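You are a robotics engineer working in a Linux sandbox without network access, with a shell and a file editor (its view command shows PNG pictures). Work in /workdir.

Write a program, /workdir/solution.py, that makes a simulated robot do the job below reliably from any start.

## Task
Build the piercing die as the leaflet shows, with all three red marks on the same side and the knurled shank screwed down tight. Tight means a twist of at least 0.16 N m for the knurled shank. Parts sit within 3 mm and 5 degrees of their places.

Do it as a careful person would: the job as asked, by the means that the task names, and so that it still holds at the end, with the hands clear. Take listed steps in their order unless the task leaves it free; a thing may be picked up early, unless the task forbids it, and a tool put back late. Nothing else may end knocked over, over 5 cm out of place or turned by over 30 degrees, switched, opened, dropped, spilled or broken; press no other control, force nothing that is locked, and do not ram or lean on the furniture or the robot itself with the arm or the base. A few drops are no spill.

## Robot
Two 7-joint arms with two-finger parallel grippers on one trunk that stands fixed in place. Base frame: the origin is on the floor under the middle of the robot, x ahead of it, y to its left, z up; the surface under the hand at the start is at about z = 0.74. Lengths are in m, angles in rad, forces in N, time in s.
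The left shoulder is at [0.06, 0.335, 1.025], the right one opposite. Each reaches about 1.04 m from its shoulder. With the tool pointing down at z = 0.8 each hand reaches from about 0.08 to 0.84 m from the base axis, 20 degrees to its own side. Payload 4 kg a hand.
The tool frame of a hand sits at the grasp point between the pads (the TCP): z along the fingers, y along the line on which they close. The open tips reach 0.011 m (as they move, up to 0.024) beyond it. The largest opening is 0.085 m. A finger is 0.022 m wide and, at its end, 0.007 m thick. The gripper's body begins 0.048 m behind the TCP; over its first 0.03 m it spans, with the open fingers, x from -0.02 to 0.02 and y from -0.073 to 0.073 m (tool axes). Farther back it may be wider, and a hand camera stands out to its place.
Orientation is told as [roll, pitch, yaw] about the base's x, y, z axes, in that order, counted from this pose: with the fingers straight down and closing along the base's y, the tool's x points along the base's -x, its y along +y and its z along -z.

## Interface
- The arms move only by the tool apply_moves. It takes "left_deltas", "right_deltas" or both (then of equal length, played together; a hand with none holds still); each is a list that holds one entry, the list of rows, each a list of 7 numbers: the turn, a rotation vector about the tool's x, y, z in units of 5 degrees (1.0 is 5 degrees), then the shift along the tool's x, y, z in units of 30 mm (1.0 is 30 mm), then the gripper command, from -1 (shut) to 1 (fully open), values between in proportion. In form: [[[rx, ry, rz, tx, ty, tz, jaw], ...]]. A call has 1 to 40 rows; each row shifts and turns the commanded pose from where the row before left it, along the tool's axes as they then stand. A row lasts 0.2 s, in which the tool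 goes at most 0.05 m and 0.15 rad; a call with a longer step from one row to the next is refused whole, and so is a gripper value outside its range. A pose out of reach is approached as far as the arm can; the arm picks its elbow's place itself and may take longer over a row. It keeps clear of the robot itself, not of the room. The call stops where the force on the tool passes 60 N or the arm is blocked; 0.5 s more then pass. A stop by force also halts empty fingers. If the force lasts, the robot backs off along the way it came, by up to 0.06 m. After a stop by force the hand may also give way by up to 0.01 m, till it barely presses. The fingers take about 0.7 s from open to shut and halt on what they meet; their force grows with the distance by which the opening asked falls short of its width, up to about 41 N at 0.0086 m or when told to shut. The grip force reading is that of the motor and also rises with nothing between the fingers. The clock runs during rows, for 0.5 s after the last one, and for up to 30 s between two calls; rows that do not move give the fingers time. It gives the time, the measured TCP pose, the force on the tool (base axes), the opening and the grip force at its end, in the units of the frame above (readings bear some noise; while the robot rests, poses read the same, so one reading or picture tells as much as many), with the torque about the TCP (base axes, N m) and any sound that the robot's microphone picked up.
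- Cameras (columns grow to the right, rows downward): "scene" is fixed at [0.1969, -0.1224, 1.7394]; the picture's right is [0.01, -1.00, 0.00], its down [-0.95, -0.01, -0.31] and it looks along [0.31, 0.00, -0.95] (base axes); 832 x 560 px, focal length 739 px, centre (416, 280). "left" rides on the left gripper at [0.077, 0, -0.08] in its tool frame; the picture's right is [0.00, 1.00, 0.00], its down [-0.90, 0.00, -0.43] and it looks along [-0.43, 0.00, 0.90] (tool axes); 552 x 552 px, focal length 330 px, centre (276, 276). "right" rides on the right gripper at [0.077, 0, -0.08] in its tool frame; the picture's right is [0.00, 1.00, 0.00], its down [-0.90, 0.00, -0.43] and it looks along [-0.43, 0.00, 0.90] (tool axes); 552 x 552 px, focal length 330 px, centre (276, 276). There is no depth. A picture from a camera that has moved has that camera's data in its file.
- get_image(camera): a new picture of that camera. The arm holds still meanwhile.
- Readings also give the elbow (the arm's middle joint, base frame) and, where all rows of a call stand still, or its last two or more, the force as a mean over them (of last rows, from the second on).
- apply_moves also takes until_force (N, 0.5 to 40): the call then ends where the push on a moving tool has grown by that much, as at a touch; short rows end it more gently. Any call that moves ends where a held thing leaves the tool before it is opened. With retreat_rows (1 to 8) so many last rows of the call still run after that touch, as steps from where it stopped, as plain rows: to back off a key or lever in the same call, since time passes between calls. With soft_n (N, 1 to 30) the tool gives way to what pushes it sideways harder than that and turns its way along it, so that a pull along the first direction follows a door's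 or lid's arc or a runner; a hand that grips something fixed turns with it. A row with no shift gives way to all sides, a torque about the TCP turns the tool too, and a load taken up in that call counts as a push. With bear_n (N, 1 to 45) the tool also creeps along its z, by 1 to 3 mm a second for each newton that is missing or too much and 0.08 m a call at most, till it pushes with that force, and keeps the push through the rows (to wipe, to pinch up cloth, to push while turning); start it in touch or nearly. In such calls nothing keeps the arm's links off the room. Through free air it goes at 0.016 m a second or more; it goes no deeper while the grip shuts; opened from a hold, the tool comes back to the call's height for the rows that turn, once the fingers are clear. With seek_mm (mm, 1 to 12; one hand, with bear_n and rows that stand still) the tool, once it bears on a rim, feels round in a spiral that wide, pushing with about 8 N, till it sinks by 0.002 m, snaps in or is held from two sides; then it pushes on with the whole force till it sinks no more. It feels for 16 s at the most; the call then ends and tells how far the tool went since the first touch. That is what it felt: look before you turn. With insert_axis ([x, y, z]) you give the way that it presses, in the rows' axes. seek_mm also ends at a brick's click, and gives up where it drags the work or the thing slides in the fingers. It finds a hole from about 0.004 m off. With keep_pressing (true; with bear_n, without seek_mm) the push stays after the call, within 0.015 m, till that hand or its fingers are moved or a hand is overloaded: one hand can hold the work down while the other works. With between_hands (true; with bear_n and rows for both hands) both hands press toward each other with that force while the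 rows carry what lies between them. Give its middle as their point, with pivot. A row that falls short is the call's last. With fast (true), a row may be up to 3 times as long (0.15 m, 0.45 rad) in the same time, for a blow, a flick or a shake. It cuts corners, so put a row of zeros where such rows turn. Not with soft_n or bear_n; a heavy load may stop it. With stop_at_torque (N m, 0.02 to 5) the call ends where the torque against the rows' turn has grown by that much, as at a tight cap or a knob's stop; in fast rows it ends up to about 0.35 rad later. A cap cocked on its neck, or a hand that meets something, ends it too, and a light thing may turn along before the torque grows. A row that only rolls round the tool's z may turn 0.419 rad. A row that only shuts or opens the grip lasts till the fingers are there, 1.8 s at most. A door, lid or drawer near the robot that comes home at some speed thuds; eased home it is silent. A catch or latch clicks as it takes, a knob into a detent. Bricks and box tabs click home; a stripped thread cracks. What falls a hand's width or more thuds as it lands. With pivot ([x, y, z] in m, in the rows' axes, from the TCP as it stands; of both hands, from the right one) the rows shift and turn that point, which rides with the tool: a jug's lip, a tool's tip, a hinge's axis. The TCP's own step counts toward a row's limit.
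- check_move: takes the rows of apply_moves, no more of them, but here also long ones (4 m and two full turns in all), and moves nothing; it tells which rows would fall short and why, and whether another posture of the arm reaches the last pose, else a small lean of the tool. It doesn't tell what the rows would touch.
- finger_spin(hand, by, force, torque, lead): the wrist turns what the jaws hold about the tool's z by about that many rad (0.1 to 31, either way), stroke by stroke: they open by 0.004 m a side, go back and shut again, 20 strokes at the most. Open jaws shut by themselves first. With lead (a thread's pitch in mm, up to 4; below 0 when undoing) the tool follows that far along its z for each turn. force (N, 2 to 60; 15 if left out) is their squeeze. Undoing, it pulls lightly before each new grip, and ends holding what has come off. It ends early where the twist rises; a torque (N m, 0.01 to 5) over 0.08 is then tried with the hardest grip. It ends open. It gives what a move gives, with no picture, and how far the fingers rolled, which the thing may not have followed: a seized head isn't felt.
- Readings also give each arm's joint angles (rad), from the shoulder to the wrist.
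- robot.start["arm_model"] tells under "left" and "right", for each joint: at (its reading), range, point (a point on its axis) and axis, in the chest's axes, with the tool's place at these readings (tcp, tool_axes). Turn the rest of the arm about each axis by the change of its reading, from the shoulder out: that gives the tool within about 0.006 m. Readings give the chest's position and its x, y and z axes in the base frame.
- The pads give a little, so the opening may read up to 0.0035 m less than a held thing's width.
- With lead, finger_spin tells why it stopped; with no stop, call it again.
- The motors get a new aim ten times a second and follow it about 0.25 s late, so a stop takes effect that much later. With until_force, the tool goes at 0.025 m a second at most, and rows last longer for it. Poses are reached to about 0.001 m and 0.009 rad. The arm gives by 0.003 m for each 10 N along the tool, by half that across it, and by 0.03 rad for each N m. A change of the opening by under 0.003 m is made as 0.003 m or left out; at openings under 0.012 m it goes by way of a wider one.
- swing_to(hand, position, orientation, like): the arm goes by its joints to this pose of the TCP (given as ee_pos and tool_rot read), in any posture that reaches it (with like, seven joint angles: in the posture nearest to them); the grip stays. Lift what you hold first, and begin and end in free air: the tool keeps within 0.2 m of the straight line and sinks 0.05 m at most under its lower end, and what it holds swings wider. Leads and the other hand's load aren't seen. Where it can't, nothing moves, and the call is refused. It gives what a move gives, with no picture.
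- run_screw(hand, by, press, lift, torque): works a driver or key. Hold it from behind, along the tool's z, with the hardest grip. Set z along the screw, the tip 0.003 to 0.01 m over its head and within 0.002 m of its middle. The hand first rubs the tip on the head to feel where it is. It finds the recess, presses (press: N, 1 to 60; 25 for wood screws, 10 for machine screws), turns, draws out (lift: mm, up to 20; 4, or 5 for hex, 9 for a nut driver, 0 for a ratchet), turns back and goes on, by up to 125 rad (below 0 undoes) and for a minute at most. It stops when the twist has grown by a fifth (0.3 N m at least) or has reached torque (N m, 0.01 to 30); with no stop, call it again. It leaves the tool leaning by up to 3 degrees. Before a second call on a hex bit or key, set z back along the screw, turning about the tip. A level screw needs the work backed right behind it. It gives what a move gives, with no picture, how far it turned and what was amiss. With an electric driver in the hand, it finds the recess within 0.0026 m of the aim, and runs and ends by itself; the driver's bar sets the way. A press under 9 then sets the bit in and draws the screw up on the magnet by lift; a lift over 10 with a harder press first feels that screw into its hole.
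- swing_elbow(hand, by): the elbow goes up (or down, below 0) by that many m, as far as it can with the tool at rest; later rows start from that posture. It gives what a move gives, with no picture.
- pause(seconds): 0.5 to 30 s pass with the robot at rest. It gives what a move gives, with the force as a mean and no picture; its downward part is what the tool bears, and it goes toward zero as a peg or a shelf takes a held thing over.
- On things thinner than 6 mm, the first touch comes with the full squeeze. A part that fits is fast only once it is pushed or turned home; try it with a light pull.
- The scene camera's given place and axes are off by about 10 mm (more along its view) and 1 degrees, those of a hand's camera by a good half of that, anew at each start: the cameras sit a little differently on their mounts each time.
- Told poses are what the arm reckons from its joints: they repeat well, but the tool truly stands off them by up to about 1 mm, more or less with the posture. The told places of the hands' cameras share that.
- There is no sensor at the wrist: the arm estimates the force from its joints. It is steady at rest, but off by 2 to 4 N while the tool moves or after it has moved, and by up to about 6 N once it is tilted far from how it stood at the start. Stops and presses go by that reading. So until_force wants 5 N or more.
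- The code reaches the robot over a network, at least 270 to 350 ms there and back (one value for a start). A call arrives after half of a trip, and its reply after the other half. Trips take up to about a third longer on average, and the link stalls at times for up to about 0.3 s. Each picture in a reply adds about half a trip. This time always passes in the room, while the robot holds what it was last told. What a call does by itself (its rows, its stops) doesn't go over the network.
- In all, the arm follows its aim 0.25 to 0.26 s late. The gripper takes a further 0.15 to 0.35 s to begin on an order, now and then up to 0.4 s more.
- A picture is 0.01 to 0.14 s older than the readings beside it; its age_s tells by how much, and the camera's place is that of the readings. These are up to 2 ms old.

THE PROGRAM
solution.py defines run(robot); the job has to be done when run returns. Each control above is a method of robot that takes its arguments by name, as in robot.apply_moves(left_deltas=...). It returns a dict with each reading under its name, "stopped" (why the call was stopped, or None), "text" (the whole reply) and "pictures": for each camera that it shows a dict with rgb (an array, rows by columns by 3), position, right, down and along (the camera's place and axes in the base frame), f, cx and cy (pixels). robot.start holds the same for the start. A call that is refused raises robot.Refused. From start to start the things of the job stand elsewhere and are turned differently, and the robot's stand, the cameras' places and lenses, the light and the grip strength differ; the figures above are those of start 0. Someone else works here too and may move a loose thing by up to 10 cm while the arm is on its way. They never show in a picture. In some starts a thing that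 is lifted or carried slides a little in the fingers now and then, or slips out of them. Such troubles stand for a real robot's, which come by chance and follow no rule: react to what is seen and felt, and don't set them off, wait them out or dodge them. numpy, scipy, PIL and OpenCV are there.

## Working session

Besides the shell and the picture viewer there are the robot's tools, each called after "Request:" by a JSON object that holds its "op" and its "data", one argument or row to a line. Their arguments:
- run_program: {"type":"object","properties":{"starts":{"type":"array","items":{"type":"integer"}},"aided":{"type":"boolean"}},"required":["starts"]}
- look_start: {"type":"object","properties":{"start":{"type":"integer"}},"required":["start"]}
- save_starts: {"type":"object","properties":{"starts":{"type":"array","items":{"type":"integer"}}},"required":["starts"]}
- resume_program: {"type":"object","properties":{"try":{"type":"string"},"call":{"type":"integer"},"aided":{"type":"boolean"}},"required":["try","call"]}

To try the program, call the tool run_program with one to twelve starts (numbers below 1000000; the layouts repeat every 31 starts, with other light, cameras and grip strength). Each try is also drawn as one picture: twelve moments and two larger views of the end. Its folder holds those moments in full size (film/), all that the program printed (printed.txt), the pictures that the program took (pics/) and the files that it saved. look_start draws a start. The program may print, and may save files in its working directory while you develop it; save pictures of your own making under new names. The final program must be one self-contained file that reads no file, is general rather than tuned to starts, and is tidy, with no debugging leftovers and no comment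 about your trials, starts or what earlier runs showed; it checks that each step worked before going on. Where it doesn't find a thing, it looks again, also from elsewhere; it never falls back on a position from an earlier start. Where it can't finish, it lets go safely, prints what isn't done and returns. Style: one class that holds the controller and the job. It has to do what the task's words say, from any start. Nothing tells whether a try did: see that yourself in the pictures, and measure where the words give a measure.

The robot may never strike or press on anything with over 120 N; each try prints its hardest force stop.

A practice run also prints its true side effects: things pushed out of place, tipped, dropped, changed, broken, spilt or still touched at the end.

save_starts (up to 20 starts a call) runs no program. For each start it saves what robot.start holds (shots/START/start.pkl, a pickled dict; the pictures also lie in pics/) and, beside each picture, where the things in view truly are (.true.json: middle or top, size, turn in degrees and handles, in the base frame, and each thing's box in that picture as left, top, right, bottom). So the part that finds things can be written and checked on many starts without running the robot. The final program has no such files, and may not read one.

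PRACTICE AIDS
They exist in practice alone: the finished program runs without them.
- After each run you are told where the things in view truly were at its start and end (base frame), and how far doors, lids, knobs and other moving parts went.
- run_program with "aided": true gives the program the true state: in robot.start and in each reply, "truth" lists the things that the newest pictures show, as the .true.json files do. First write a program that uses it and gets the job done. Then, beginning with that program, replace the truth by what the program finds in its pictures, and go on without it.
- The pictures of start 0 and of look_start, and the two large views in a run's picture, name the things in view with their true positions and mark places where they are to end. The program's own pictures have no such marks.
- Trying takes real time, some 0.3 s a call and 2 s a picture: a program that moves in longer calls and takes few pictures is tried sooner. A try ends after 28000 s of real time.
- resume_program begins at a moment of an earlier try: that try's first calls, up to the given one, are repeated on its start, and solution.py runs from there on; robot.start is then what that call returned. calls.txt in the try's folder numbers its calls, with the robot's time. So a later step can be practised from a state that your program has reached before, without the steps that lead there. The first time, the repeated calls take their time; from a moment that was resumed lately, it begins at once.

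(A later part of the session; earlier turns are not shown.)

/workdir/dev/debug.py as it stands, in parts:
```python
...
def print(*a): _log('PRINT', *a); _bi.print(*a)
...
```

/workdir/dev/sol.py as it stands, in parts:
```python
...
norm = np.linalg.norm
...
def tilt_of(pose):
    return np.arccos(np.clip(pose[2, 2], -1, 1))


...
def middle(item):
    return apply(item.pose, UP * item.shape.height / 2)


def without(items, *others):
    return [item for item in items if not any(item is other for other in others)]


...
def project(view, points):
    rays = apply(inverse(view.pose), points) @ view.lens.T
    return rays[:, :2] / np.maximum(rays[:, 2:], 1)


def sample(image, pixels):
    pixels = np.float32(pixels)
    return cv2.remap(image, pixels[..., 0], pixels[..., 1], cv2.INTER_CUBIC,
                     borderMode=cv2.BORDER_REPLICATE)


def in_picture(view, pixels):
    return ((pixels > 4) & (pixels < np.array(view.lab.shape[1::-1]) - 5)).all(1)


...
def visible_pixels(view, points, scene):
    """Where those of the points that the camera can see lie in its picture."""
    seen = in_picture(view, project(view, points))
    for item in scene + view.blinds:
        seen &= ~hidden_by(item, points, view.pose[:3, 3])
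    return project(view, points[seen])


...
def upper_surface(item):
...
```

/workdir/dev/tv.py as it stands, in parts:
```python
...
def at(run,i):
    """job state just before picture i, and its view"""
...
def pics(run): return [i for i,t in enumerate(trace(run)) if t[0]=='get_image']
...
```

View /workdir/dev/a.png

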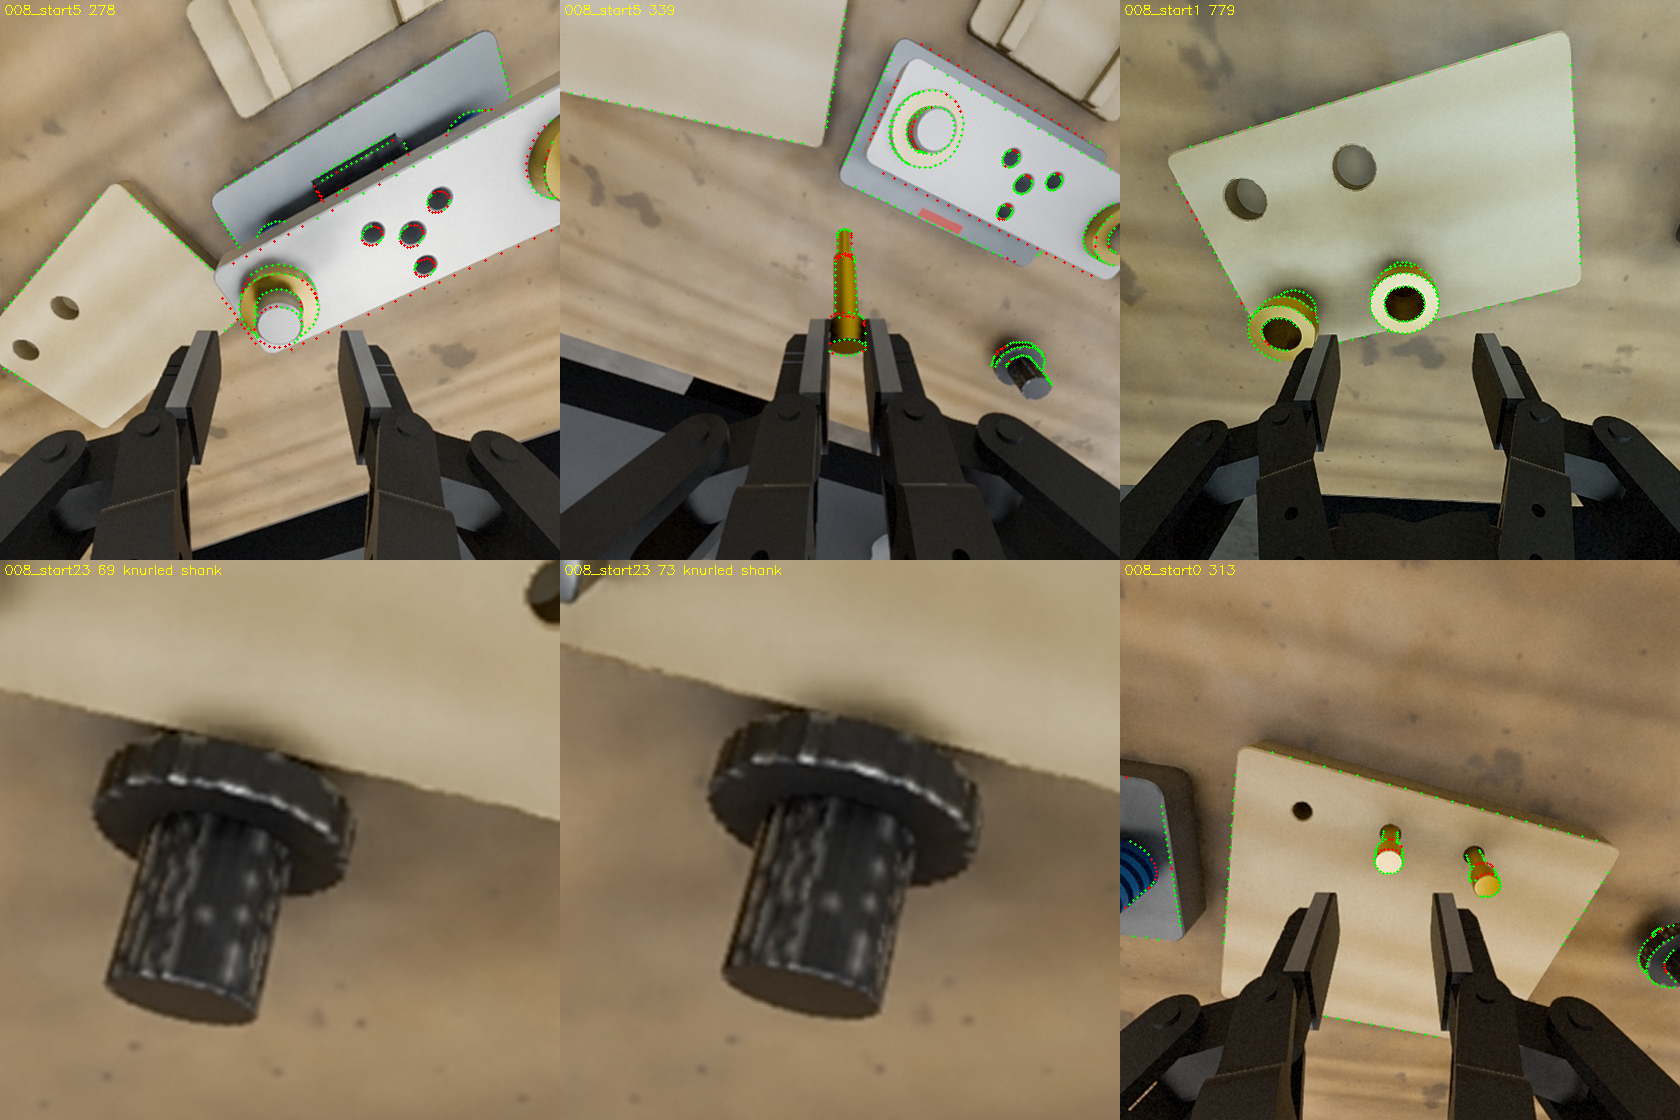

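```bash
cd /workdir && cat > dev/stats.py <<'E'
from tv import *
import collections
C=collections.defaultdict(list); S=[]
for run in sorted(os.path.basename(r) for r in glob.glob('runs/008*')):
    P=pics(run)
    for i in P[:75]:
        j,v=at(run,i)
        if not v.blinds or (j.mounts['left']==np.eye(4)).all(): continue
        good=[]
        for it in j.scene:
            T=[t for t in v.truth or [] if t['name']==it.kind and norm(np.multiply(t['centre'],1e3)-middle(it))<2.5 and t['tilt']<2]
            if T and tilt_of(it.pose)<.02 and in_picture(v,project(v,middle(it)[None]))[0]: good.append(it)
        g=np.stack(np.meshgrid(np.arange(380,800,15),np.arange(-600,600,15),[740]),-1).reshape(-1,3).astype(float)
        px=visible_pixels(v,g,j.scene)
        if len(px)<10: continue
        rgb=np.float32(v.rgb)/255+.04; lg=np.log(rgb)
        ch=np.dstack([lg[...,0]-lg[...,2],lg[...,0]-lg[...,1],v.colour[...,1]])
        ch=cv2.GaussianBlur(ch,(0,0),.8)
        ok=v.lab[...,0]>20
        ref=[np.percentile(ch[...,0][ok],75),np.median(ch[...,0][ok])]
        C['table'].append([*np.median(sample(ch,px[None])[0],0),*ref,int(run.split('start')[1]),j.hand=='left'])
        for it in good:
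            px=visible_pixels(v,upper_surface(it),without(j.scene,it))
            if len(px)>8: C[it.kind+(' held' if j.held and j.held.part is it else '')].append([*np.median(sample(ch,px[None])[0],0),*ref,0,0])
            if len(px)>8: S.append((run,i,[k for k,t in enumerate(j.scene) if t is it][0]))
pickle.dump(S,open('dev/good.pkl','wb'))
f=lambda a:np.round(np.percentile(a,[1,10,50,90,99]),2)
for k,a in sorted(C.items()):
    a=np.array(a); print('%-20s'%k,len(a),'abs',f(a[:,0]),'rel75',f(a[:,0]-a[:,3]),'L',f(a[:,2]))
a=np.array(C['table'])
for s in np.unique(a[:,5]):
    print(s,[(np.round(np.percentile(a[(a[:,5]==s)&(a[:,6]==h),0],[0,50,100]),2)) for h in(0,1)])
E
python dev/stats.py
```

```text
die block            209 abs [-0.25 -0.19 -0.01  0.06  0.36] rel75 [-0.69 -0.66 -0.61 -0.52 -0.38] L [0.02 0.17 0.61 0.87 1.01]
die block held       10 abs [-0.18 -0.14  0.01  0.01  0.03] rel75 [-0.64 -0.64 -0.61 -0.57 -0.5 ] L [0.23 0.23 0.29 0.32 0.34]
die insert           396 abs [-0.15 -0.11  0.02  0.07  0.13] rel75 [-0.67 -0.64 -0.57 -0.43 -0.39] L [0.31 1.26 1.56 1.86 2.23]
die insert held      42 abs [-0.14 -0.14  0.03  0.09  0.1 ] rel75 [-0.62 -0.6  -0.54 -0.42 -0.4 ] L [0.52 0.61 0.97 1.35 1.47]
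die spring           152 abs [-1.95 -1.47 -0.99 -0.63 -0.52] rel75 [-2.58 -2.06 -1.59 -1.31 -1.05] L [0.53 0.71 1.02 1.2  1.46]
die spring held      8 abs [-1.9  -1.67 -1.1  -0.89 -0.87] rel75 [-2.34 -2.16 -1.62 -1.4  -1.4 ] L [0.38 0.41 0.5  0.61 0.66]
guide bush           207 abs [0.15 0.32 0.91 1.75 1.96] rel75 [-0.41 -0.25  0.35  1.12  1.35] L [0.1  0.41 1.26 1.83 1.96]
guide bush held      5 abs [0.6  0.69 0.91 1.21 1.24] rel75 [0.19 0.2  0.4  0.51 0.51] L [1.07 1.09 1.18 1.33 1.35]
guide pillar         147 abs [-0.18 -0.15  0.03  0.09  0.15] rel75 [-0.71 -0.66 -0.6  -0.45 -0.4 ] L [0.66 1.04 1.44 1.68 2.05]
guide pillar held    12 abs [-0.16 -0.12  0.03  0.13  0.17] rel75 [-0.61 -0.6  -0.51 -0.43 -0.35] L [0.19 0.23 0.52 1.03 1.42]
knurled shank        22 abs [-0.16 -0.14 -0.06  0.09  0.35] rel75 [-0.67 -0.64 -0.53 -0.49 -0.2 ] L [0.1  0.28 0.49 0.75 0.87]
lower die shoe       194 abs [-0.28 -0.2  -0.05  0.01  0.05] rel75 [-0.7  -0.67 -0.62 -0.51 -0.44] L [0.76 1.02 1.2  1.35 1.43]
piercing punch       204 abs [0.07 0.2  1.18 2.46 2.64] rel75 [-0.51 -0.38  0.58  1.84  2.1 ] L [0.11 0.87 1.32 1.9  2.07]
piercing punch held  2 abs [0.31 0.41 0.85 1.29 1.39] rel75 [-0.36 -0.24  0.29  0.82  0.95] L [0.04 0.09 0.33 0.57 0.62]
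pillar board         83 abs [0.11 0.17 0.33 0.48 0.54] rel75 [-0.36 -0.32 -0.25 -0.19 -0.12] L [0.94 1.24 1.36 1.51 1.79]
punch board          77 abs [0.12 0.2  0.36 0.43 0.47] rel75 [-0.31 -0.3  -0.24 -0.16 -0.13] L [1.18 1.26 1.38 1.6  2.2 ]
table                440 abs [0.3  0.35 0.56 0.68 0.8 ] rel75 [-0.14 -0.07 -0.03  0.01  0.06] L [0.84 0.94 1.03 1.15 1.72]
upper die shoe       105 abs [-0.16 -0.1   0.03  0.09  0.11] rel75 [-0.71 -0.64 -0.56 -0.42 -0.38] L [1.3  1.37 1.57 1.84 1.89]
upper die shoe held  4 abs [-0.16 -0.13 -0.    0.1   0.12] rel75 [-0.59 -0.58 -0.54 -0.45 -0.42] L [1.08 1.1  1.19 1.26 1.27]
0.0 [array([0.56, 0.62, 0.72]), array([0.63, 0.69, 0.83])]
1.0 [array([0.36, 0.42, 0.45]), array([0.18, 0.34, 0.49])]
2.0 [array([0.59, 0.64, 0.69]), array([0.58, 0.65, 0.8 ])]
4.0 [array([0.52, 0.54, 0.58]), array([0.62, 0.69, 0.83])]
5.0 [array([0.25, 0.37, 0.5 ]), array([0.4 , 0.41, 0.54])]
6.0 [array([0.52, 0.58, 0.64]), array([0.48, 0.57, 0.63])]
23.0 [array([0.5 , 0.57, 0.59]), array([0.54, 0.6 , 0.68])]
25.0 [array([0.52, 0.55, 0.69]), array([0.42, 0.47, 0.55])]
```

```bash
cd /workdir && ls dev runs && wc -l dev/*.py && cat dev/build.sh && cat dev/vision.py
```

```text
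dev:
a.png
b.png
ba.pkl
ba.py
base.py
base2.py
build.sh
calls.py
col.py
crop.py
debug.py
geo.py
good.pkl
job.py
lg.sh
m0.png
m1.png
m2.png
m3.png
m4.png
m5.png
mont.py
mount0_left.pkl
mount0_right.pkl
o1
o2
parts0.py
show.py
side.py
slides.py
sol.py
stats.py
t1.py
t2.py
t3.py
t4.py
t5.py
tr.py
tv.py
vision.py

runs:
003_start0
004_start0
005_start0
006_start0
007_start1
007_start23
007_start25
007_start30
007_start6
007_start8
008_start0
008_start1
008_start2
008_start23
008_start25
008_start4
008_start5
008_start6
    39 dev/ba.py
    29 dev/base.py
    37 dev/base2.py
     9 dev/calls.py
    13 dev/col.py
    14 dev/crop.py
    74 dev/debug.py
    47 dev/geo.py
   650 dev/job.py
    11 dev/mont.py
    26 dev/parts0.py
    14 dev/show.py
    14 dev/side.py
    16 dev/slides.py
  1199 dev/sol.py
    32 dev/stats.py
    10 dev/t1.py
     7 dev/t2.py
    17 dev/t3.py
    24 dev/t4.py
    13 dev/t5.py
    12 dev/tr.py
    50 dev/tv.py
   549 dev/vision.py
  2906 total
#!/bin/sh
# build.sh [final]
cd /workdir
cat dev/vision.py dev/job.py > dev/sol.py
if [ "$1" = final ]; then cp dev/sol.py solution.py; else cat dev/sol.py dev/debug.py > solution.py; fi
python -c "import ast;ast.parse(open('solution.py').read())" && wc -l solution.py
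"""Build the piercing die of the leaflet with a two-armed robot.

Things are found by matching the edges of simple solid models to the pictures of
the hand cameras, whose mounts are calibrated on the lower die shoe. For every
part a grasp is planned that reaches both the part and its seat; the part is
measured again in the fingers, lowered under a force guard and checked by sight.

Lengths are in millimetres and angles in radians; poses are 4 x 4 matrices in the
base frame. A thing's own frame has its origin at its foot and z up, and its x
points away from the red mark.
"""
import itertools
from contextlib import suppress
from types import SimpleNamespace as Record

import cv2
import numpy as np
from scipy.spatial.transform import Rotation

TABLE = 740.0
UP = np.array([0.0, 0.0, 1.0])
PILLAR_PLACES = [(0, -66), (0, 66)]
PUNCH_PLACES = [(8.5, 14.72), (8.5, -14.72), (-17, 0)]

# Least and most of log(red / blue), and of lightness relative to the whole picture.
STEEL = (-0.45, 0.35), (0.33, 9)
BLACK = (-0.45, 0), (0.38, 1.1)
BLUE = (-9, 0), (-0.3, 9)
BRASS = (0.45, 0), (9, 9)
WOOD = (0.2, 0.2), (1.4, 9)


def shape(solids, colour, holes=(), pocket=None, mark=None):
    """A solid is (half x, half y, bottom, top), or (radius, 0, bottom, top) if it is round.

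    A hole is (x, y, z, radius), a pocket (half side, z) and a red mark (x, z).
    """
    return Record(solids=solids, colour=colour, holes=holes, pocket=pocket, mark=mark,
                  round=not solids[0][1], height=solids[-1][3],
                  radius=max(np.hypot(a, b) for a, b, _, _ in solids))


SHAPES = {
    "lower die shoe": shape([(51.2, 91.2, 0, 28)], STEEL,
                            [(x, y, 26.7, 10.25) for x, y in PILLAR_PLACES],
                            pocket=(27.8, 26.2), mark=(-45, 28)),
    "upper die shoe": shape([(27, 88, 0, 20)], STEEL,
                            [(x, y, 19.2, 12.5) for x, y in PILLAR_PLACES]
                            + [(x, y, 20, 4.4) for x, y in PUNCH_PLACES] + [(0, 0, 20, 5)],
                            mark=(-27, 12)),
    "die block": shape([(26.8, 26.8, 0, 20)], BLACK, [(x, y, 20, 7.6) for x, y in PUNCH_PLACES],
                       mark=(-27, 13)),
    "die insert": shape([(6.7, 0, 0, 20)], STEEL, [(0, 0, 20, 3.4), (0, 0, 0, 3.4)]),
    "guide pillar": shape([(9.9, 0, 1, 123)], STEEL),
    "die spring": shape([(16.6, 0, 0, 58)], BLUE, [(0, 0, 58, 10.7), (0, 0, 0, 10.7)]),
    "guide bush": shape([(12.2, 0, 0, 18), (17.5, 0, 18, 28)], BRASS,
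                        [(0, 0, 28, 10.3), (0, 0, 0, 10.3)]),
    "piercing punch": shape([(3, 0, 0, 14), (4, 0, 14, 42), (6.5, 0, 42, 52)], BRASS),
    "knurled shank": shape([(4, 0, 0, 18), (24.7, 0, 18, 26), (13.8, 0, 26, 58)], BLACK),
    "pillar board": shape([(65, 100, 0, 20)], WOOD),
    "punch board": shape([(90, 105, 0, 24)], WOOD, [(-50, -62, 24, 5.5)]),
    "shoe rest": shape([(24, 66, 0, 5)], WOOD),
}

# How the kit is laid out on its two boards: kind and foot in the board's frame.
KITS = {
    "pillar board": [("guide pillar", (34, y, 4)) for y in (10, 70)]
    + [("die spring", (x, -62, 20)) for x in (34, -34)]
    + [("guide bush", (-34, y, 20)) for y in (2, 70)],
    "punch board": [("die block", (-50, 55, 24))]
    + [("die insert", (16, y, 24)) for y in (70, 22, -26)]
    + [("piercing punch", (64, y, 4)) for y in (70, 22, -26)],
}


def seat_on(on, places, foot, depth, slack=0, hidden=False):
    """Where a part's foot belongs on its carrier, how far it is guided on its way down,
    how much of that it drops by itself, and whether it hides the die from the camera."""
    return Record(on=on, places=places, foot=foot, depth=depth, slack=slack, hidden=hidden)


# The leaflet's steps in their order.
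SEATS = {
    "die block": seat_on("lower die shoe", [(0, 0)], 22, 6),
    "die insert": seat_on("die block", PUNCH_PLACES, 0, 20, slack=11),
    "guide pillar": seat_on("lower die shoe", PILLAR_PLACES, 6, 22),
    "die spring": seat_on("lower die shoe", PILLAR_PLACES, 28, 102),
    "upper die shoe": seat_on("lower die shoe", [(0, 0)], 86, 44, hidden=True),
    "guide bush": seat_on("lower die shoe", PILLAR_PLACES, 88, 42),
    "piercing punch": seat_on("upper die shoe", PUNCH_PLACES, -22, 42),
    "knurled shank": seat_on("upper die shoe", [(0, 0)], 18, 2),
}
GRIP_DEPTHS = {"die block": 12, "die insert": 10, "guide pillar": 25, "die spring": 18,
               "upper die shoe": 20, "guide bush": 9, "piercing punch": 9, "knurled shank": 20}
REST_HEIGHT = 20
THREAD_PITCH, THREAD_LENGTH, TORQUE = 1.5, 6, 0.24

SIDES = {"left": 1, "right": -1}
SHOULDER, UPPER_ARM, FOREARM, WRIST_TO_TOOL = (60, 335, 1025), 421, 314, 309.5
OPEN, HOVER = 85.0, 45.0
LEVEL = (3, 3, 0, 0, 0, 0.04)
POKES = [(0, 0), (0, 0), (1.5, 0), (-1.5, 0), (0, 1.5), (0, -1.5)]
CALIBRATION_VIEWS = [(-1.5, 170, (0, 0)), (-0.5, 110, (0, 25)), (0.4, 170, (40, -50)),
                     (1.6, 110, (10, 0))]


# ---------------------------------------------------------------- geometry

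def turn(x=0.0, y=0.0, z=0.0):
    """The pose that turns by a rotation vector."""
    pose = np.eye(4)
    pose[:3, :3] = cv2.Rodrigues(np.array([x, y, z], float))[0]
    return pose


def shift(x=0.0, y=0.0, z=0.0):
    pose = np.eye(4)
    pose[:3, 3] = x, y, z
    return pose


inverse = np.linalg.inv
norm = np.linalg.norm


def apply(pose, points):
    return np.asarray(points, float) @ pose[:3, :3].T + pose[:3, 3]


def rotation_of(pose):
    return Rotation.from_matrix(pose[:3, :3]).as_rotvec()


def yaw_of(pose):
    return np.arctan2(pose[1, 0] - pose[0, 1], pose[0, 0] + pose[1, 1])


def tilt_of(pose):
    return np.arccos(np.clip(pose[2, 2], -1, 1))


def wrapped(angle):
    return (angle + np.pi) % (2 * np.pi) - np.pi


def thing(kind, pose, carrier=None):
    """A thing in the room; it moves along with its carrier."""
    return Record(kind=kind, shape=SHAPES[kind], pose=pose, carrier=carrier)


def middle(item):
    return apply(item.pose, UP * item.shape.height / 2)


def without(items, *others):
    return [item for item in items if not any(item is other for other in others)]


def distance_to(item, points):
    """Signed distance of points from a thing's solids."""
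    x, y, z = apply(inverse(item.pose), points).T
    nearest = np.inf
    for a, b, bottom, top in item.shape.solids:
        sides = [abs(x) - a, abs(y) - b] if b else [np.hypot(x, y) - a]
        over = np.array(sides + [np.maximum(bottom - z, z - top)])
        distance = norm(np.maximum(over, 0), axis=0) + np.minimum(over.max(0), 0)
        nearest = np.minimum(nearest, distance)
    return nearest


def hidden_by(item, points, eye):
    """Which points have one of the thing's solids between them and the eye."""
    back = inverse(item.pose)
    start = apply(back, points)
    ray = apply(back, eye) - start + 1e-9
    ray /= norm(ray, axis=1, keepdims=True)
    hidden = np.zeros(len(start), bool)
    for a, b, bottom, top in item.shape.solids:
        low = (np.array([-a, -b, bottom]) + 0.3 - start) / ray
        high = (np.array([a, b, top]) - 0.3 - start) / ray
        enter, leave = np.minimum(low, high), np.maximum(low, high)
        if not b:
            square = (ray[:, :2] ** 2).sum(1)
            mid = -(ray * start)[:, :2].sum(1) / square
            half = mid ** 2 - ((start[:, :2] ** 2).sum(1) - (a - 0.3) ** 2) / square
            half = np.sqrt(np.maximum(half, 0))
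            enter[:, :2], leave[:, :2] = (mid - half)[:, None], (mid + half)[:, None]
        hidden |= np.maximum(enter.max(1), 3) < leave.min(1)
    return hidden


def circle_edge(x, y, z, radius):
    """Edge samples are rows of a point and the edge's direction there."""
    angle = np.linspace(0, 2 * np.pi, int(14 + 1.5 * radius), endpoint=False)
    cos, sin = np.cos(angle), np.sin(angle)
    return np.c_[x + radius * cos, y + radius * sin, z + 0 * angle, -sin, cos, 0 * angle]


def line_edge(start, end):
    way = np.subtract(end, start)
    count = int(np.clip(norm(way) / 3, 2, 22))
    along = (np.arange(count)[:, None] + 0.5) / count
    return np.c_[start + along * way, np.tile(way / norm(way), (count, 1))]


def rectangle_edges(a, b, z):
    trim = 0.12 * b
    return ([line_edge((s * a, trim - b, z), (s * a, b - trim, z)) for s in (-1, 1)]
            + [line_edge((trim - a, s * b, z), (a - trim, s * b, z)) for s in (-1, 1)])


def outline(item, eye, others=()):
    """The thing's edges as seen from the eye: points and directions in the base frame."""
    local_eye = apply(inverse(item.pose), eye)
    edges = [circle_edge(*hole) for hole in item.shape.holes]
    if item.shape.pocket:
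        side, z = item.shape.pocket
        edges += rectangle_edges(side, side, z)
    for a, b, bottom, top in item.shape.solids:
        if b:
            edges += rectangle_edges(a, b, top)
            continue
        edges += [circle_edge(0, 0, bottom, a), circle_edge(0, 0, top, a)]
        if norm(local_eye[:2]) > 1.5 * a:
            bearing = np.arctan2(local_eye[1], local_eye[0])
            for side in (-1, 1):
                angle = bearing + side * np.arccos(a / norm(local_eye[:2]))
                x, y = a * np.cos(angle), a * np.sin(angle)
                edges.append(line_edge((x, y, bottom), (x, y, top)))
    edges = np.vstack(edges)
    points, directions = apply(item.pose, edges[:, :3]), edges[:, 3:] @ item.pose[:3, :3].T
    for other in [item] + without(others, item):
        seen = ~hidden_by(other, points, eye)
        points, directions = points[seen], directions[seen]
    return points, directions


def underside(form, tilt):
    """Height of a round shape's lowest point over its origin when it is tilted."""
    return min(z * np.cos(tilt) - a * np.sin(tilt) for a, _, *ends in form.solids for z in ends)


def resting_tilts(form):
    """The tilts at which a shape can lie on a level surface, upright first."""
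    if not form.round:
        return [0.0]
    rims = np.float32([(s * a, z) for a, _, *ends in form.solids for z in ends for s in (-1, 1)])
    hull = cv2.convexHull(rims)[:, 0]
    sides = np.roll(hull, -1, axis=0) - hull
    tilts = {round(abs(float(np.arctan2(dz, dr))), 3) for dr, dz in sides if np.hypot(dr, dz) > 14}
    return sorted(t for t in tilts | {0.0} if t < 3 or len(form.solids) > 1)


def resting_pose(form, tilt, yaw):
    """A shape lying on the plane z = 0 with its middle over the origin."""
    lift = -underside(form, tilt) if tilt else 0
    return turn(z=yaw) @ shift(-form.height / 2 * np.sin(tilt), 0, lift) @ turn(y=tilt)


# ---------------------------------------------------------------- pictures

def make_view(picture, mount, blinds=()):
    """A picture with its camera; blinds are things that hide a part of it."""
    told = shift(*np.multiply(picture["position"], 1000))
    axes = np.c_[picture["right"], picture["down"], picture["along"]]
    told[:3, :3] = Rotation.from_matrix(axes).as_matrix()
    lens = np.array([[picture["f"], 0, picture["cx"] - 0.5],
                     [0, picture["f"], picture["cy"] - 0.5], [0, 0, 1]])
    rgb = cv2.GaussianBlur(np.asarray(picture["rgb"], np.float32) / 255, (0, 0), 0.8)
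    lab = cv2.cvtColor(rgb, cv2.COLOR_RGB2Lab) * np.float32([1, 1, 1.4])
    colour = np.dstack([np.log((rgb[..., 0] + 0.04) / (rgb[..., 2] + 0.04)),
                        lab[..., 0] / max(np.median(lab[..., 0]), 1)])
    return Record(told=told, pose=told @ mount, lens=lens, lab=lab, colour=colour,
                  blinds=list(blinds))


def project(view, points):
    rays = apply(inverse(view.pose), points) @ view.lens.T
    return rays[:, :2] / np.maximum(rays[:, 2:], 1)


def sample(image, pixels):
    pixels = np.float32(pixels)
    return cv2.remap(image, pixels[..., 0], pixels[..., 1], cv2.INTER_CUBIC,
                     borderMode=cv2.BORDER_REPLICATE)


def in_picture(view, pixels):
    return ((pixels > 4) & (pixels < np.array(view.lab.shape[1::-1]) - 5)).all(1)


def match_edges(view, items, scene, reach):
    """For each visible model edge, the picture's edge within so many pixels across it."""
    edges = [outline(item, view.pose[:3, 3], scene + view.blinds) for item in items]
    points, directions = (np.vstack(column) for column in zip(*edges))
    inside = in_picture(view, project(view, points))
    if inside.sum() < 8:
        return None
    points, directions = points[inside], directions[inside]
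    pixels = project(view, points)
    along = project(view, points + 0.1 * directions) - pixels
    along /= norm(along, axis=1, keepdims=True) + 1e-12
    across = np.c_[-along[:, 1], along[:, 0]]
    steps = np.arange(-reach - 0.75, reach + 0.8, 0.25)
    track = pixels[:, None] + steps[:, None] * across[:, None]
    profile = sum(sample(view.lab, track + k * along[:, None]) for k in (-1.5, 0, 1.5)) / 3
    slope = norm(profile[:, 4:] - profile[:, :-4], axis=2)
    before, here, after, steps = slope[:, :-2], slope[:, 1:-1], slope[:, 2:], steps[3:-3]
    peaks = np.where((here >= before) & (here >= after), here, 0)
    best = np.arange(len(points)), (np.sqrt(peaks) * np.exp(-0.4 * (steps / reach) ** 2)).argmax(1)
    bend = np.minimum(before[best] - 2 * here[best] + after[best], -1e-6)
    offset = steps[best[1]] + np.clip(0.125 * (before[best] - after[best]) / bend, -0.2, 0.2)
    return Record(points=points, across=across, found=pixels + offset[:, None] * across,
                  strength=np.clip((peaks[best] - 0.8) / 1.7, 0, 1))


def support(view, items, scene):
    """The share of the things' visible outline that the picture bears out."""
    match = match_edges(view, items, scene, 1.25)
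    return float(match.strength.sum() / max(len(match.points), 16)) if match else 0.0


def visible_pixels(view, points, scene):
    """Where those of the points that the camera can see lie in its picture."""
    seen = in_picture(view, project(view, points))
    for item in scene + view.blinds:
        seen &= ~hidden_by(item, points, view.pose[:3, 3])
    return project(view, points[seen])


def has_colour(values, colour):
    return ((values >= colour[0]) & (values <= colour[1])).all(-1)


def colour_share(view, points, scene, colour, otherwise):
    pixels = visible_pixels(view, points, scene)
    return has_colour(sample(view.colour, pixels[None]), colour).mean() if len(pixels) else otherwise


def upper_surface(item):
    a, b, _, top = item.shape.solids[-1]
    tilt = tilt_of(item.pose)
    if b:
        points = np.vstack(rectangle_edges(0.8 * a, 0.9 * b, top))
    elif tilt < 1:
        points = circle_edge(0, 0, top, 0.75 * a)
    elif tilt > 2.6:
        points = circle_edge(0, 0, 0, 0.9 * item.shape.solids[0][0])
    else:
        side = item.pose[2, :2] / np.sin(tilt)
        points = np.vstack([line_edge((*side * a, bottom), (*side * a, top))
                            for a, _, bottom, top in item.shape.solids])
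    return apply(item.pose, points[:, :3])


def likeness(view, items, scene):
    """From 0 to 1, how well outline and colour show the things where they are thought to be."""
    others = without(scene, items[0])
    colour = colour_share(view, upper_surface(items[0]), others, items[0].shape.colour, 1.0)
    return support(view, items, scene) * min(1.0, 0.4 + colour)


def mark_share(view, item, scene):
    """How much of the thing's red mark shows in its place."""
    x, z = item.shape.mark
    pixels = visible_pixels(view, apply(item.pose, line_edge((x, -12, z), (x, 12, z))[:, :3]),
                            scene + [item])
    if not len(pixels):
        return 0.0
    _, red, yellow = sample(view.lab, pixels[None])[0].T
    return np.mean((red > 10) & (red > 0.6 * yellow))


def nudge(values):
    """The small motion for three shifts and a rotation vector."""
    return shift(*values[:3]) @ turn(*values[3:])


def solve(misfit, values, spread, matches, scale):
    """Robust least squares on edge misfits, held near zero by the values' spread."""
    spread = np.maximum(spread, 1e-6)
    strength = np.concatenate([match.strength for match in matches])
    for _ in range(3):
        error = misfit(values)
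        slope = np.array([misfit(values + step) - error for step in np.diag(spread * 1e-3)]).T * 1e3
        weight = 0.6 * strength / (1 + (error / scale) ** 2)
        matrix = slope.T @ (weight[:, None] * slope) + np.eye(len(values))
        pull = slope.T @ (weight * error) + values / spread
        values = values - spread * np.linalg.solve(matrix, pull)
    return values


def misfit_of(view, match, motion):
    return ((project(view, apply(motion, match.points)) - match.found) * match.across).sum(1)


def refine(views, items, scene, spread, frame=None, reaches=(6, 4, 2.5, 1.5)):
    """Move things as one body onto the pictures' edges, and return their likeness.

    spread tells how far they may shift along and turn about the frame's axes.
    """
    frame = shift(*middle(items[0])) if frame is None else frame
    values = np.zeros(6)
    for reach in reaches:
        pairs = [(view, match) for view in views if (match := match_edges(view, items, scene, reach))]
        if not pairs:
            return 0.0
        undo = inverse(frame @ nudge(values))
        values = solve(lambda v: np.concatenate([misfit_of(*pair, frame @ nudge(v) @ undo)
                                                 for pair in pairs]),
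                       values, spread, [match for _, match in pairs], max(0.5, reach / 3))
        for item in items:
            item.pose = frame @ nudge(values) @ undo @ item.pose
    return min(likeness(view, items, scene) for view in views)


def turn_to_mark(views, item, scene):
    """Give a marked plate that one of its like turns which its holes and its mark bear out."""
    a, b, _, _ = item.shape.solids[0]
    turned = [thing(item.kind, item.pose @ turn(z=angle))
              for angle in np.arange(0, 6, np.pi / 2 if a == b else np.pi)]
    others = without(scene, item)
    item.pose = max(turned, key=lambda other: sum(
        support(view, [other], others) + 0.2 * mark_share(view, other, others) for view in views)).pose


def fit_mount(sightings, scene):
    """The camera mount by which several (view, thing) show one thing on the table, and its pose."""
    matches = [match_edges(view, [item], scene, 1.5) for view, item in sightings]
    first = sightings[0][1].pose

    def pose_of(values):
        return shift(*first[:2, 3] + values[6:8], TABLE) @ turn(z=yaw_of(first) + values[8])

    def misfit(values):
        return np.concatenate([
            misfit_of(Record(pose=view.told @ nudge(values[:6]), lens=view.lens), match,
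                      pose_of(values) @ inverse(item.pose))
            for (view, item), match in zip(sightings, matches)])

    values = np.zeros(9)
    for scale in (50, 3, 0.7):
        values = solve(misfit, values, [8, 8, 8, 0.012, 0.012, 0.012, 20, 20, 0.1], matches, scale)
    return Record(mount=nudge(values[:6]), pose=pose_of(values), misfit=np.mean(abs(misfit(values))))


def plan_view(view, slack):
    """The picture as if the camera looked straight down: edges by direction, and colour."""
    focal, half = view.lens[0, 0], 450
    axis = view.pose[:3, 2]
    corner = np.clip(focal * axis[:2] / -axis[2], -1.2 * focal, 1.2 * focal) - half
    rays = np.array([[1, 0, corner[0]], [0, 1, corner[1]], [0, 0, -focal]])
    warp = view.lens @ view.pose[:3, :3].T @ rays

    def warped(image):
        return cv2.warpPerspective(image, warp, (2 * half, 2 * half),
                                   flags=cv2.INTER_LINEAR | cv2.WARP_INVERSE_MAP)

    lab = warped(view.lab)
    valid = cv2.erode(np.floor(warped(np.ones_like(view.lab[..., 0])) + 0.01), np.ones((5, 5)))
    dx, dy = cv2.Sobel(lab, -1, 1, 0) / 8, cv2.Sobel(lab, -1, 0, 1) / 8
    xx, xy, yy = (np.einsum("ijk,ijk->ij", a, b) for a, b in ((dx, dx), (dx, dy), (dy, dy)))
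    size = np.hypot(xx - yy, 2 * xy) + 1e-9
    strength = valid * size / (size + 6) / size
    disc = cv2.getStructuringElement(cv2.MORPH_ELLIPSE, (2 * slack + 1,) * 2)
    edges = []
    for angle in np.float32(np.arange(12) * np.pi / 6):
        agree = (yy - xx) * np.cos(angle) - 2 * xy * np.sin(angle)
        layer = cv2.dilate(strength * np.maximum(agree - 0.6 * size, 0) / 0.4, disc)
        edges.append(np.pad(cv2.GaussianBlur(layer, (0, 0), 0.7 * slack)[1:-1, 1:-1], 1))
    return Record(focal=focal, corner=corner, edges=np.array(edges),
                  colour=np.where(valid[..., None] > 0, warped(view.colour), np.nan))


def rough_places(view, kind, extras, tilts, levels, centre, radius):
    """Poses near the centre at which a thing's outline, seen from above, fits best."""
    form, eye = SHAPES[kind], view.pose[:3, 3]
    step = np.clip(form.radius / 12, 1.5, 5)
    flat = plan_view(view, int(np.clip(round(0.7 * step * view.lens[0, 0] / (eye[2] - TABLE)), 1, 6)))

    def cells(points, places):
        scale = np.float32(flat.focal / np.maximum(eye[2] - points[:, 2], 20))
        return [np.clip(np.float32(points[:, k] - eye[k]) * scale - np.float32(flat.corner[k] - 0.5)
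                        + places[:, k, None] * scale, 0, len(flat.colour) - 1).astype(np.int32)
                for k in (1, 0)]

    ticks = np.arange(-radius, radius + step, step)
    grid = np.float32(np.stack(np.meshgrid(ticks, ticks), -1).reshape(-1, 2) + centre[:2])
    tinted = cv2.blur(np.float32(has_colour(flat.colour, form.colour)), (5, 5))
    tinted = cv2.dilate(tinted, np.ones((9, 9))) > 0.5
    heights = levels(grid)
    found = []
    for tilt, level in itertools.product(tilts, np.unique(heights)):
        top = middle(thing(kind, shift(z=level) @ resting_pose(form, tilt, 0)))
        top[2] += 0 if tilt else form.height / 2
        places = grid[heights == level]
        places = places[tinted[tuple(cells(top[None], places))][:, 0]]
        size = max(form.radius, form.height / 2)
        count = 1 if form.round and abs(np.sin(tilt)) < 0.01 else int(np.clip(3 * size / step, 24, 72))
        for yaw in np.arange(count if len(places) else 0) * 2 * np.pi / count:
            pose = shift(z=level) @ resting_pose(form, tilt, yaw)
            items = [thing(kind, pose)] + [thing(k, pose @ shift(*at)) for k, at in extras]
            edges = [outline(item, UP * (level + 2000), items) for item in items]
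            points, directions = (np.vstack(column) for column in zip(*edges))
            points, directions = (rows[::1 + len(points) // 90] for rows in (points, directions))
            layer = np.rint(np.arctan2(directions[:, 1], directions[:, 0]) * 12 / np.pi).astype(int)
            scores = flat.edges[(layer % 12, *cells(points, places))].mean(1)
            for _ in range(3):
                best = scores.argmax()
                found.append((float(scores[best]), shift(*places[best]) @ pose))
                scores[norm(places - places[best], axis=1) < 10] = 0
    return [pose for score, pose in sorted(found, key=lambda entry: -entry[0]) if score > 0.25]


def plausibility(view, item, scene):
    """Less than 1 for a thing that is mostly hidden, inside another, or not surrounded by wood."""
    others = without(scene, item)
    points, _ = outline(item, view.pose[:3, 3])
    seen = len(visible_pixels(view, points, others)) / len(points)
    ring = circle_edge(*middle(item)[:2], TABLE, item.shape.radius + 25)[:, :3]
    wood = colour_share(view, ring, scene, WOOD, 1.0)
    return min(1.0, 0.4 + seen) * min(1.0, 0.5 + wood)


def search(view, kind, scene, centre, radius, levels, tilts=(0.0,), extras=(), play=1.0):
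    """The best match of a thing in a picture: (quality from 0 to 1, thing or None).

    levels gives the height of the ground at places, extras are things that stand
    on the one sought, and play is the doubt about its height.
    """
    tried, best = [], (0.0, None)
    for pose in rough_places(view, kind, extras, tilts, levels, np.array(centre), radius):
        item = thing(kind, pose)
        if any(other.kind == kind and norm(middle(other) - middle(item)) < 10 for other in scene):
            continue
        if any(norm(pose[:3, 3] - old[:3, 3]) < 10 and norm(pose[:3, :3] - old[:3, :3]) < 0.4
               for old in tried):
            continue
        tried.append(pose)
        items = [item] + [thing(k, pose @ shift(*at)) for k, at in extras]
        lean = 0.04 if tilt_of(pose) > 0.1 else 0.002 * play
        quality = refine([view], items, scene + items, [5, 5, play, lean, lean, 0.1],
                         reaches=(9, 6, 4, 2.5, 1.5)[item.shape.round:])
        quality *= plausibility(view, item, scene + items)
        if quality > best[0]:
            best = quality, item
        if len(tried) == 4 + 4 * len(tilts):
            break
    return best
```

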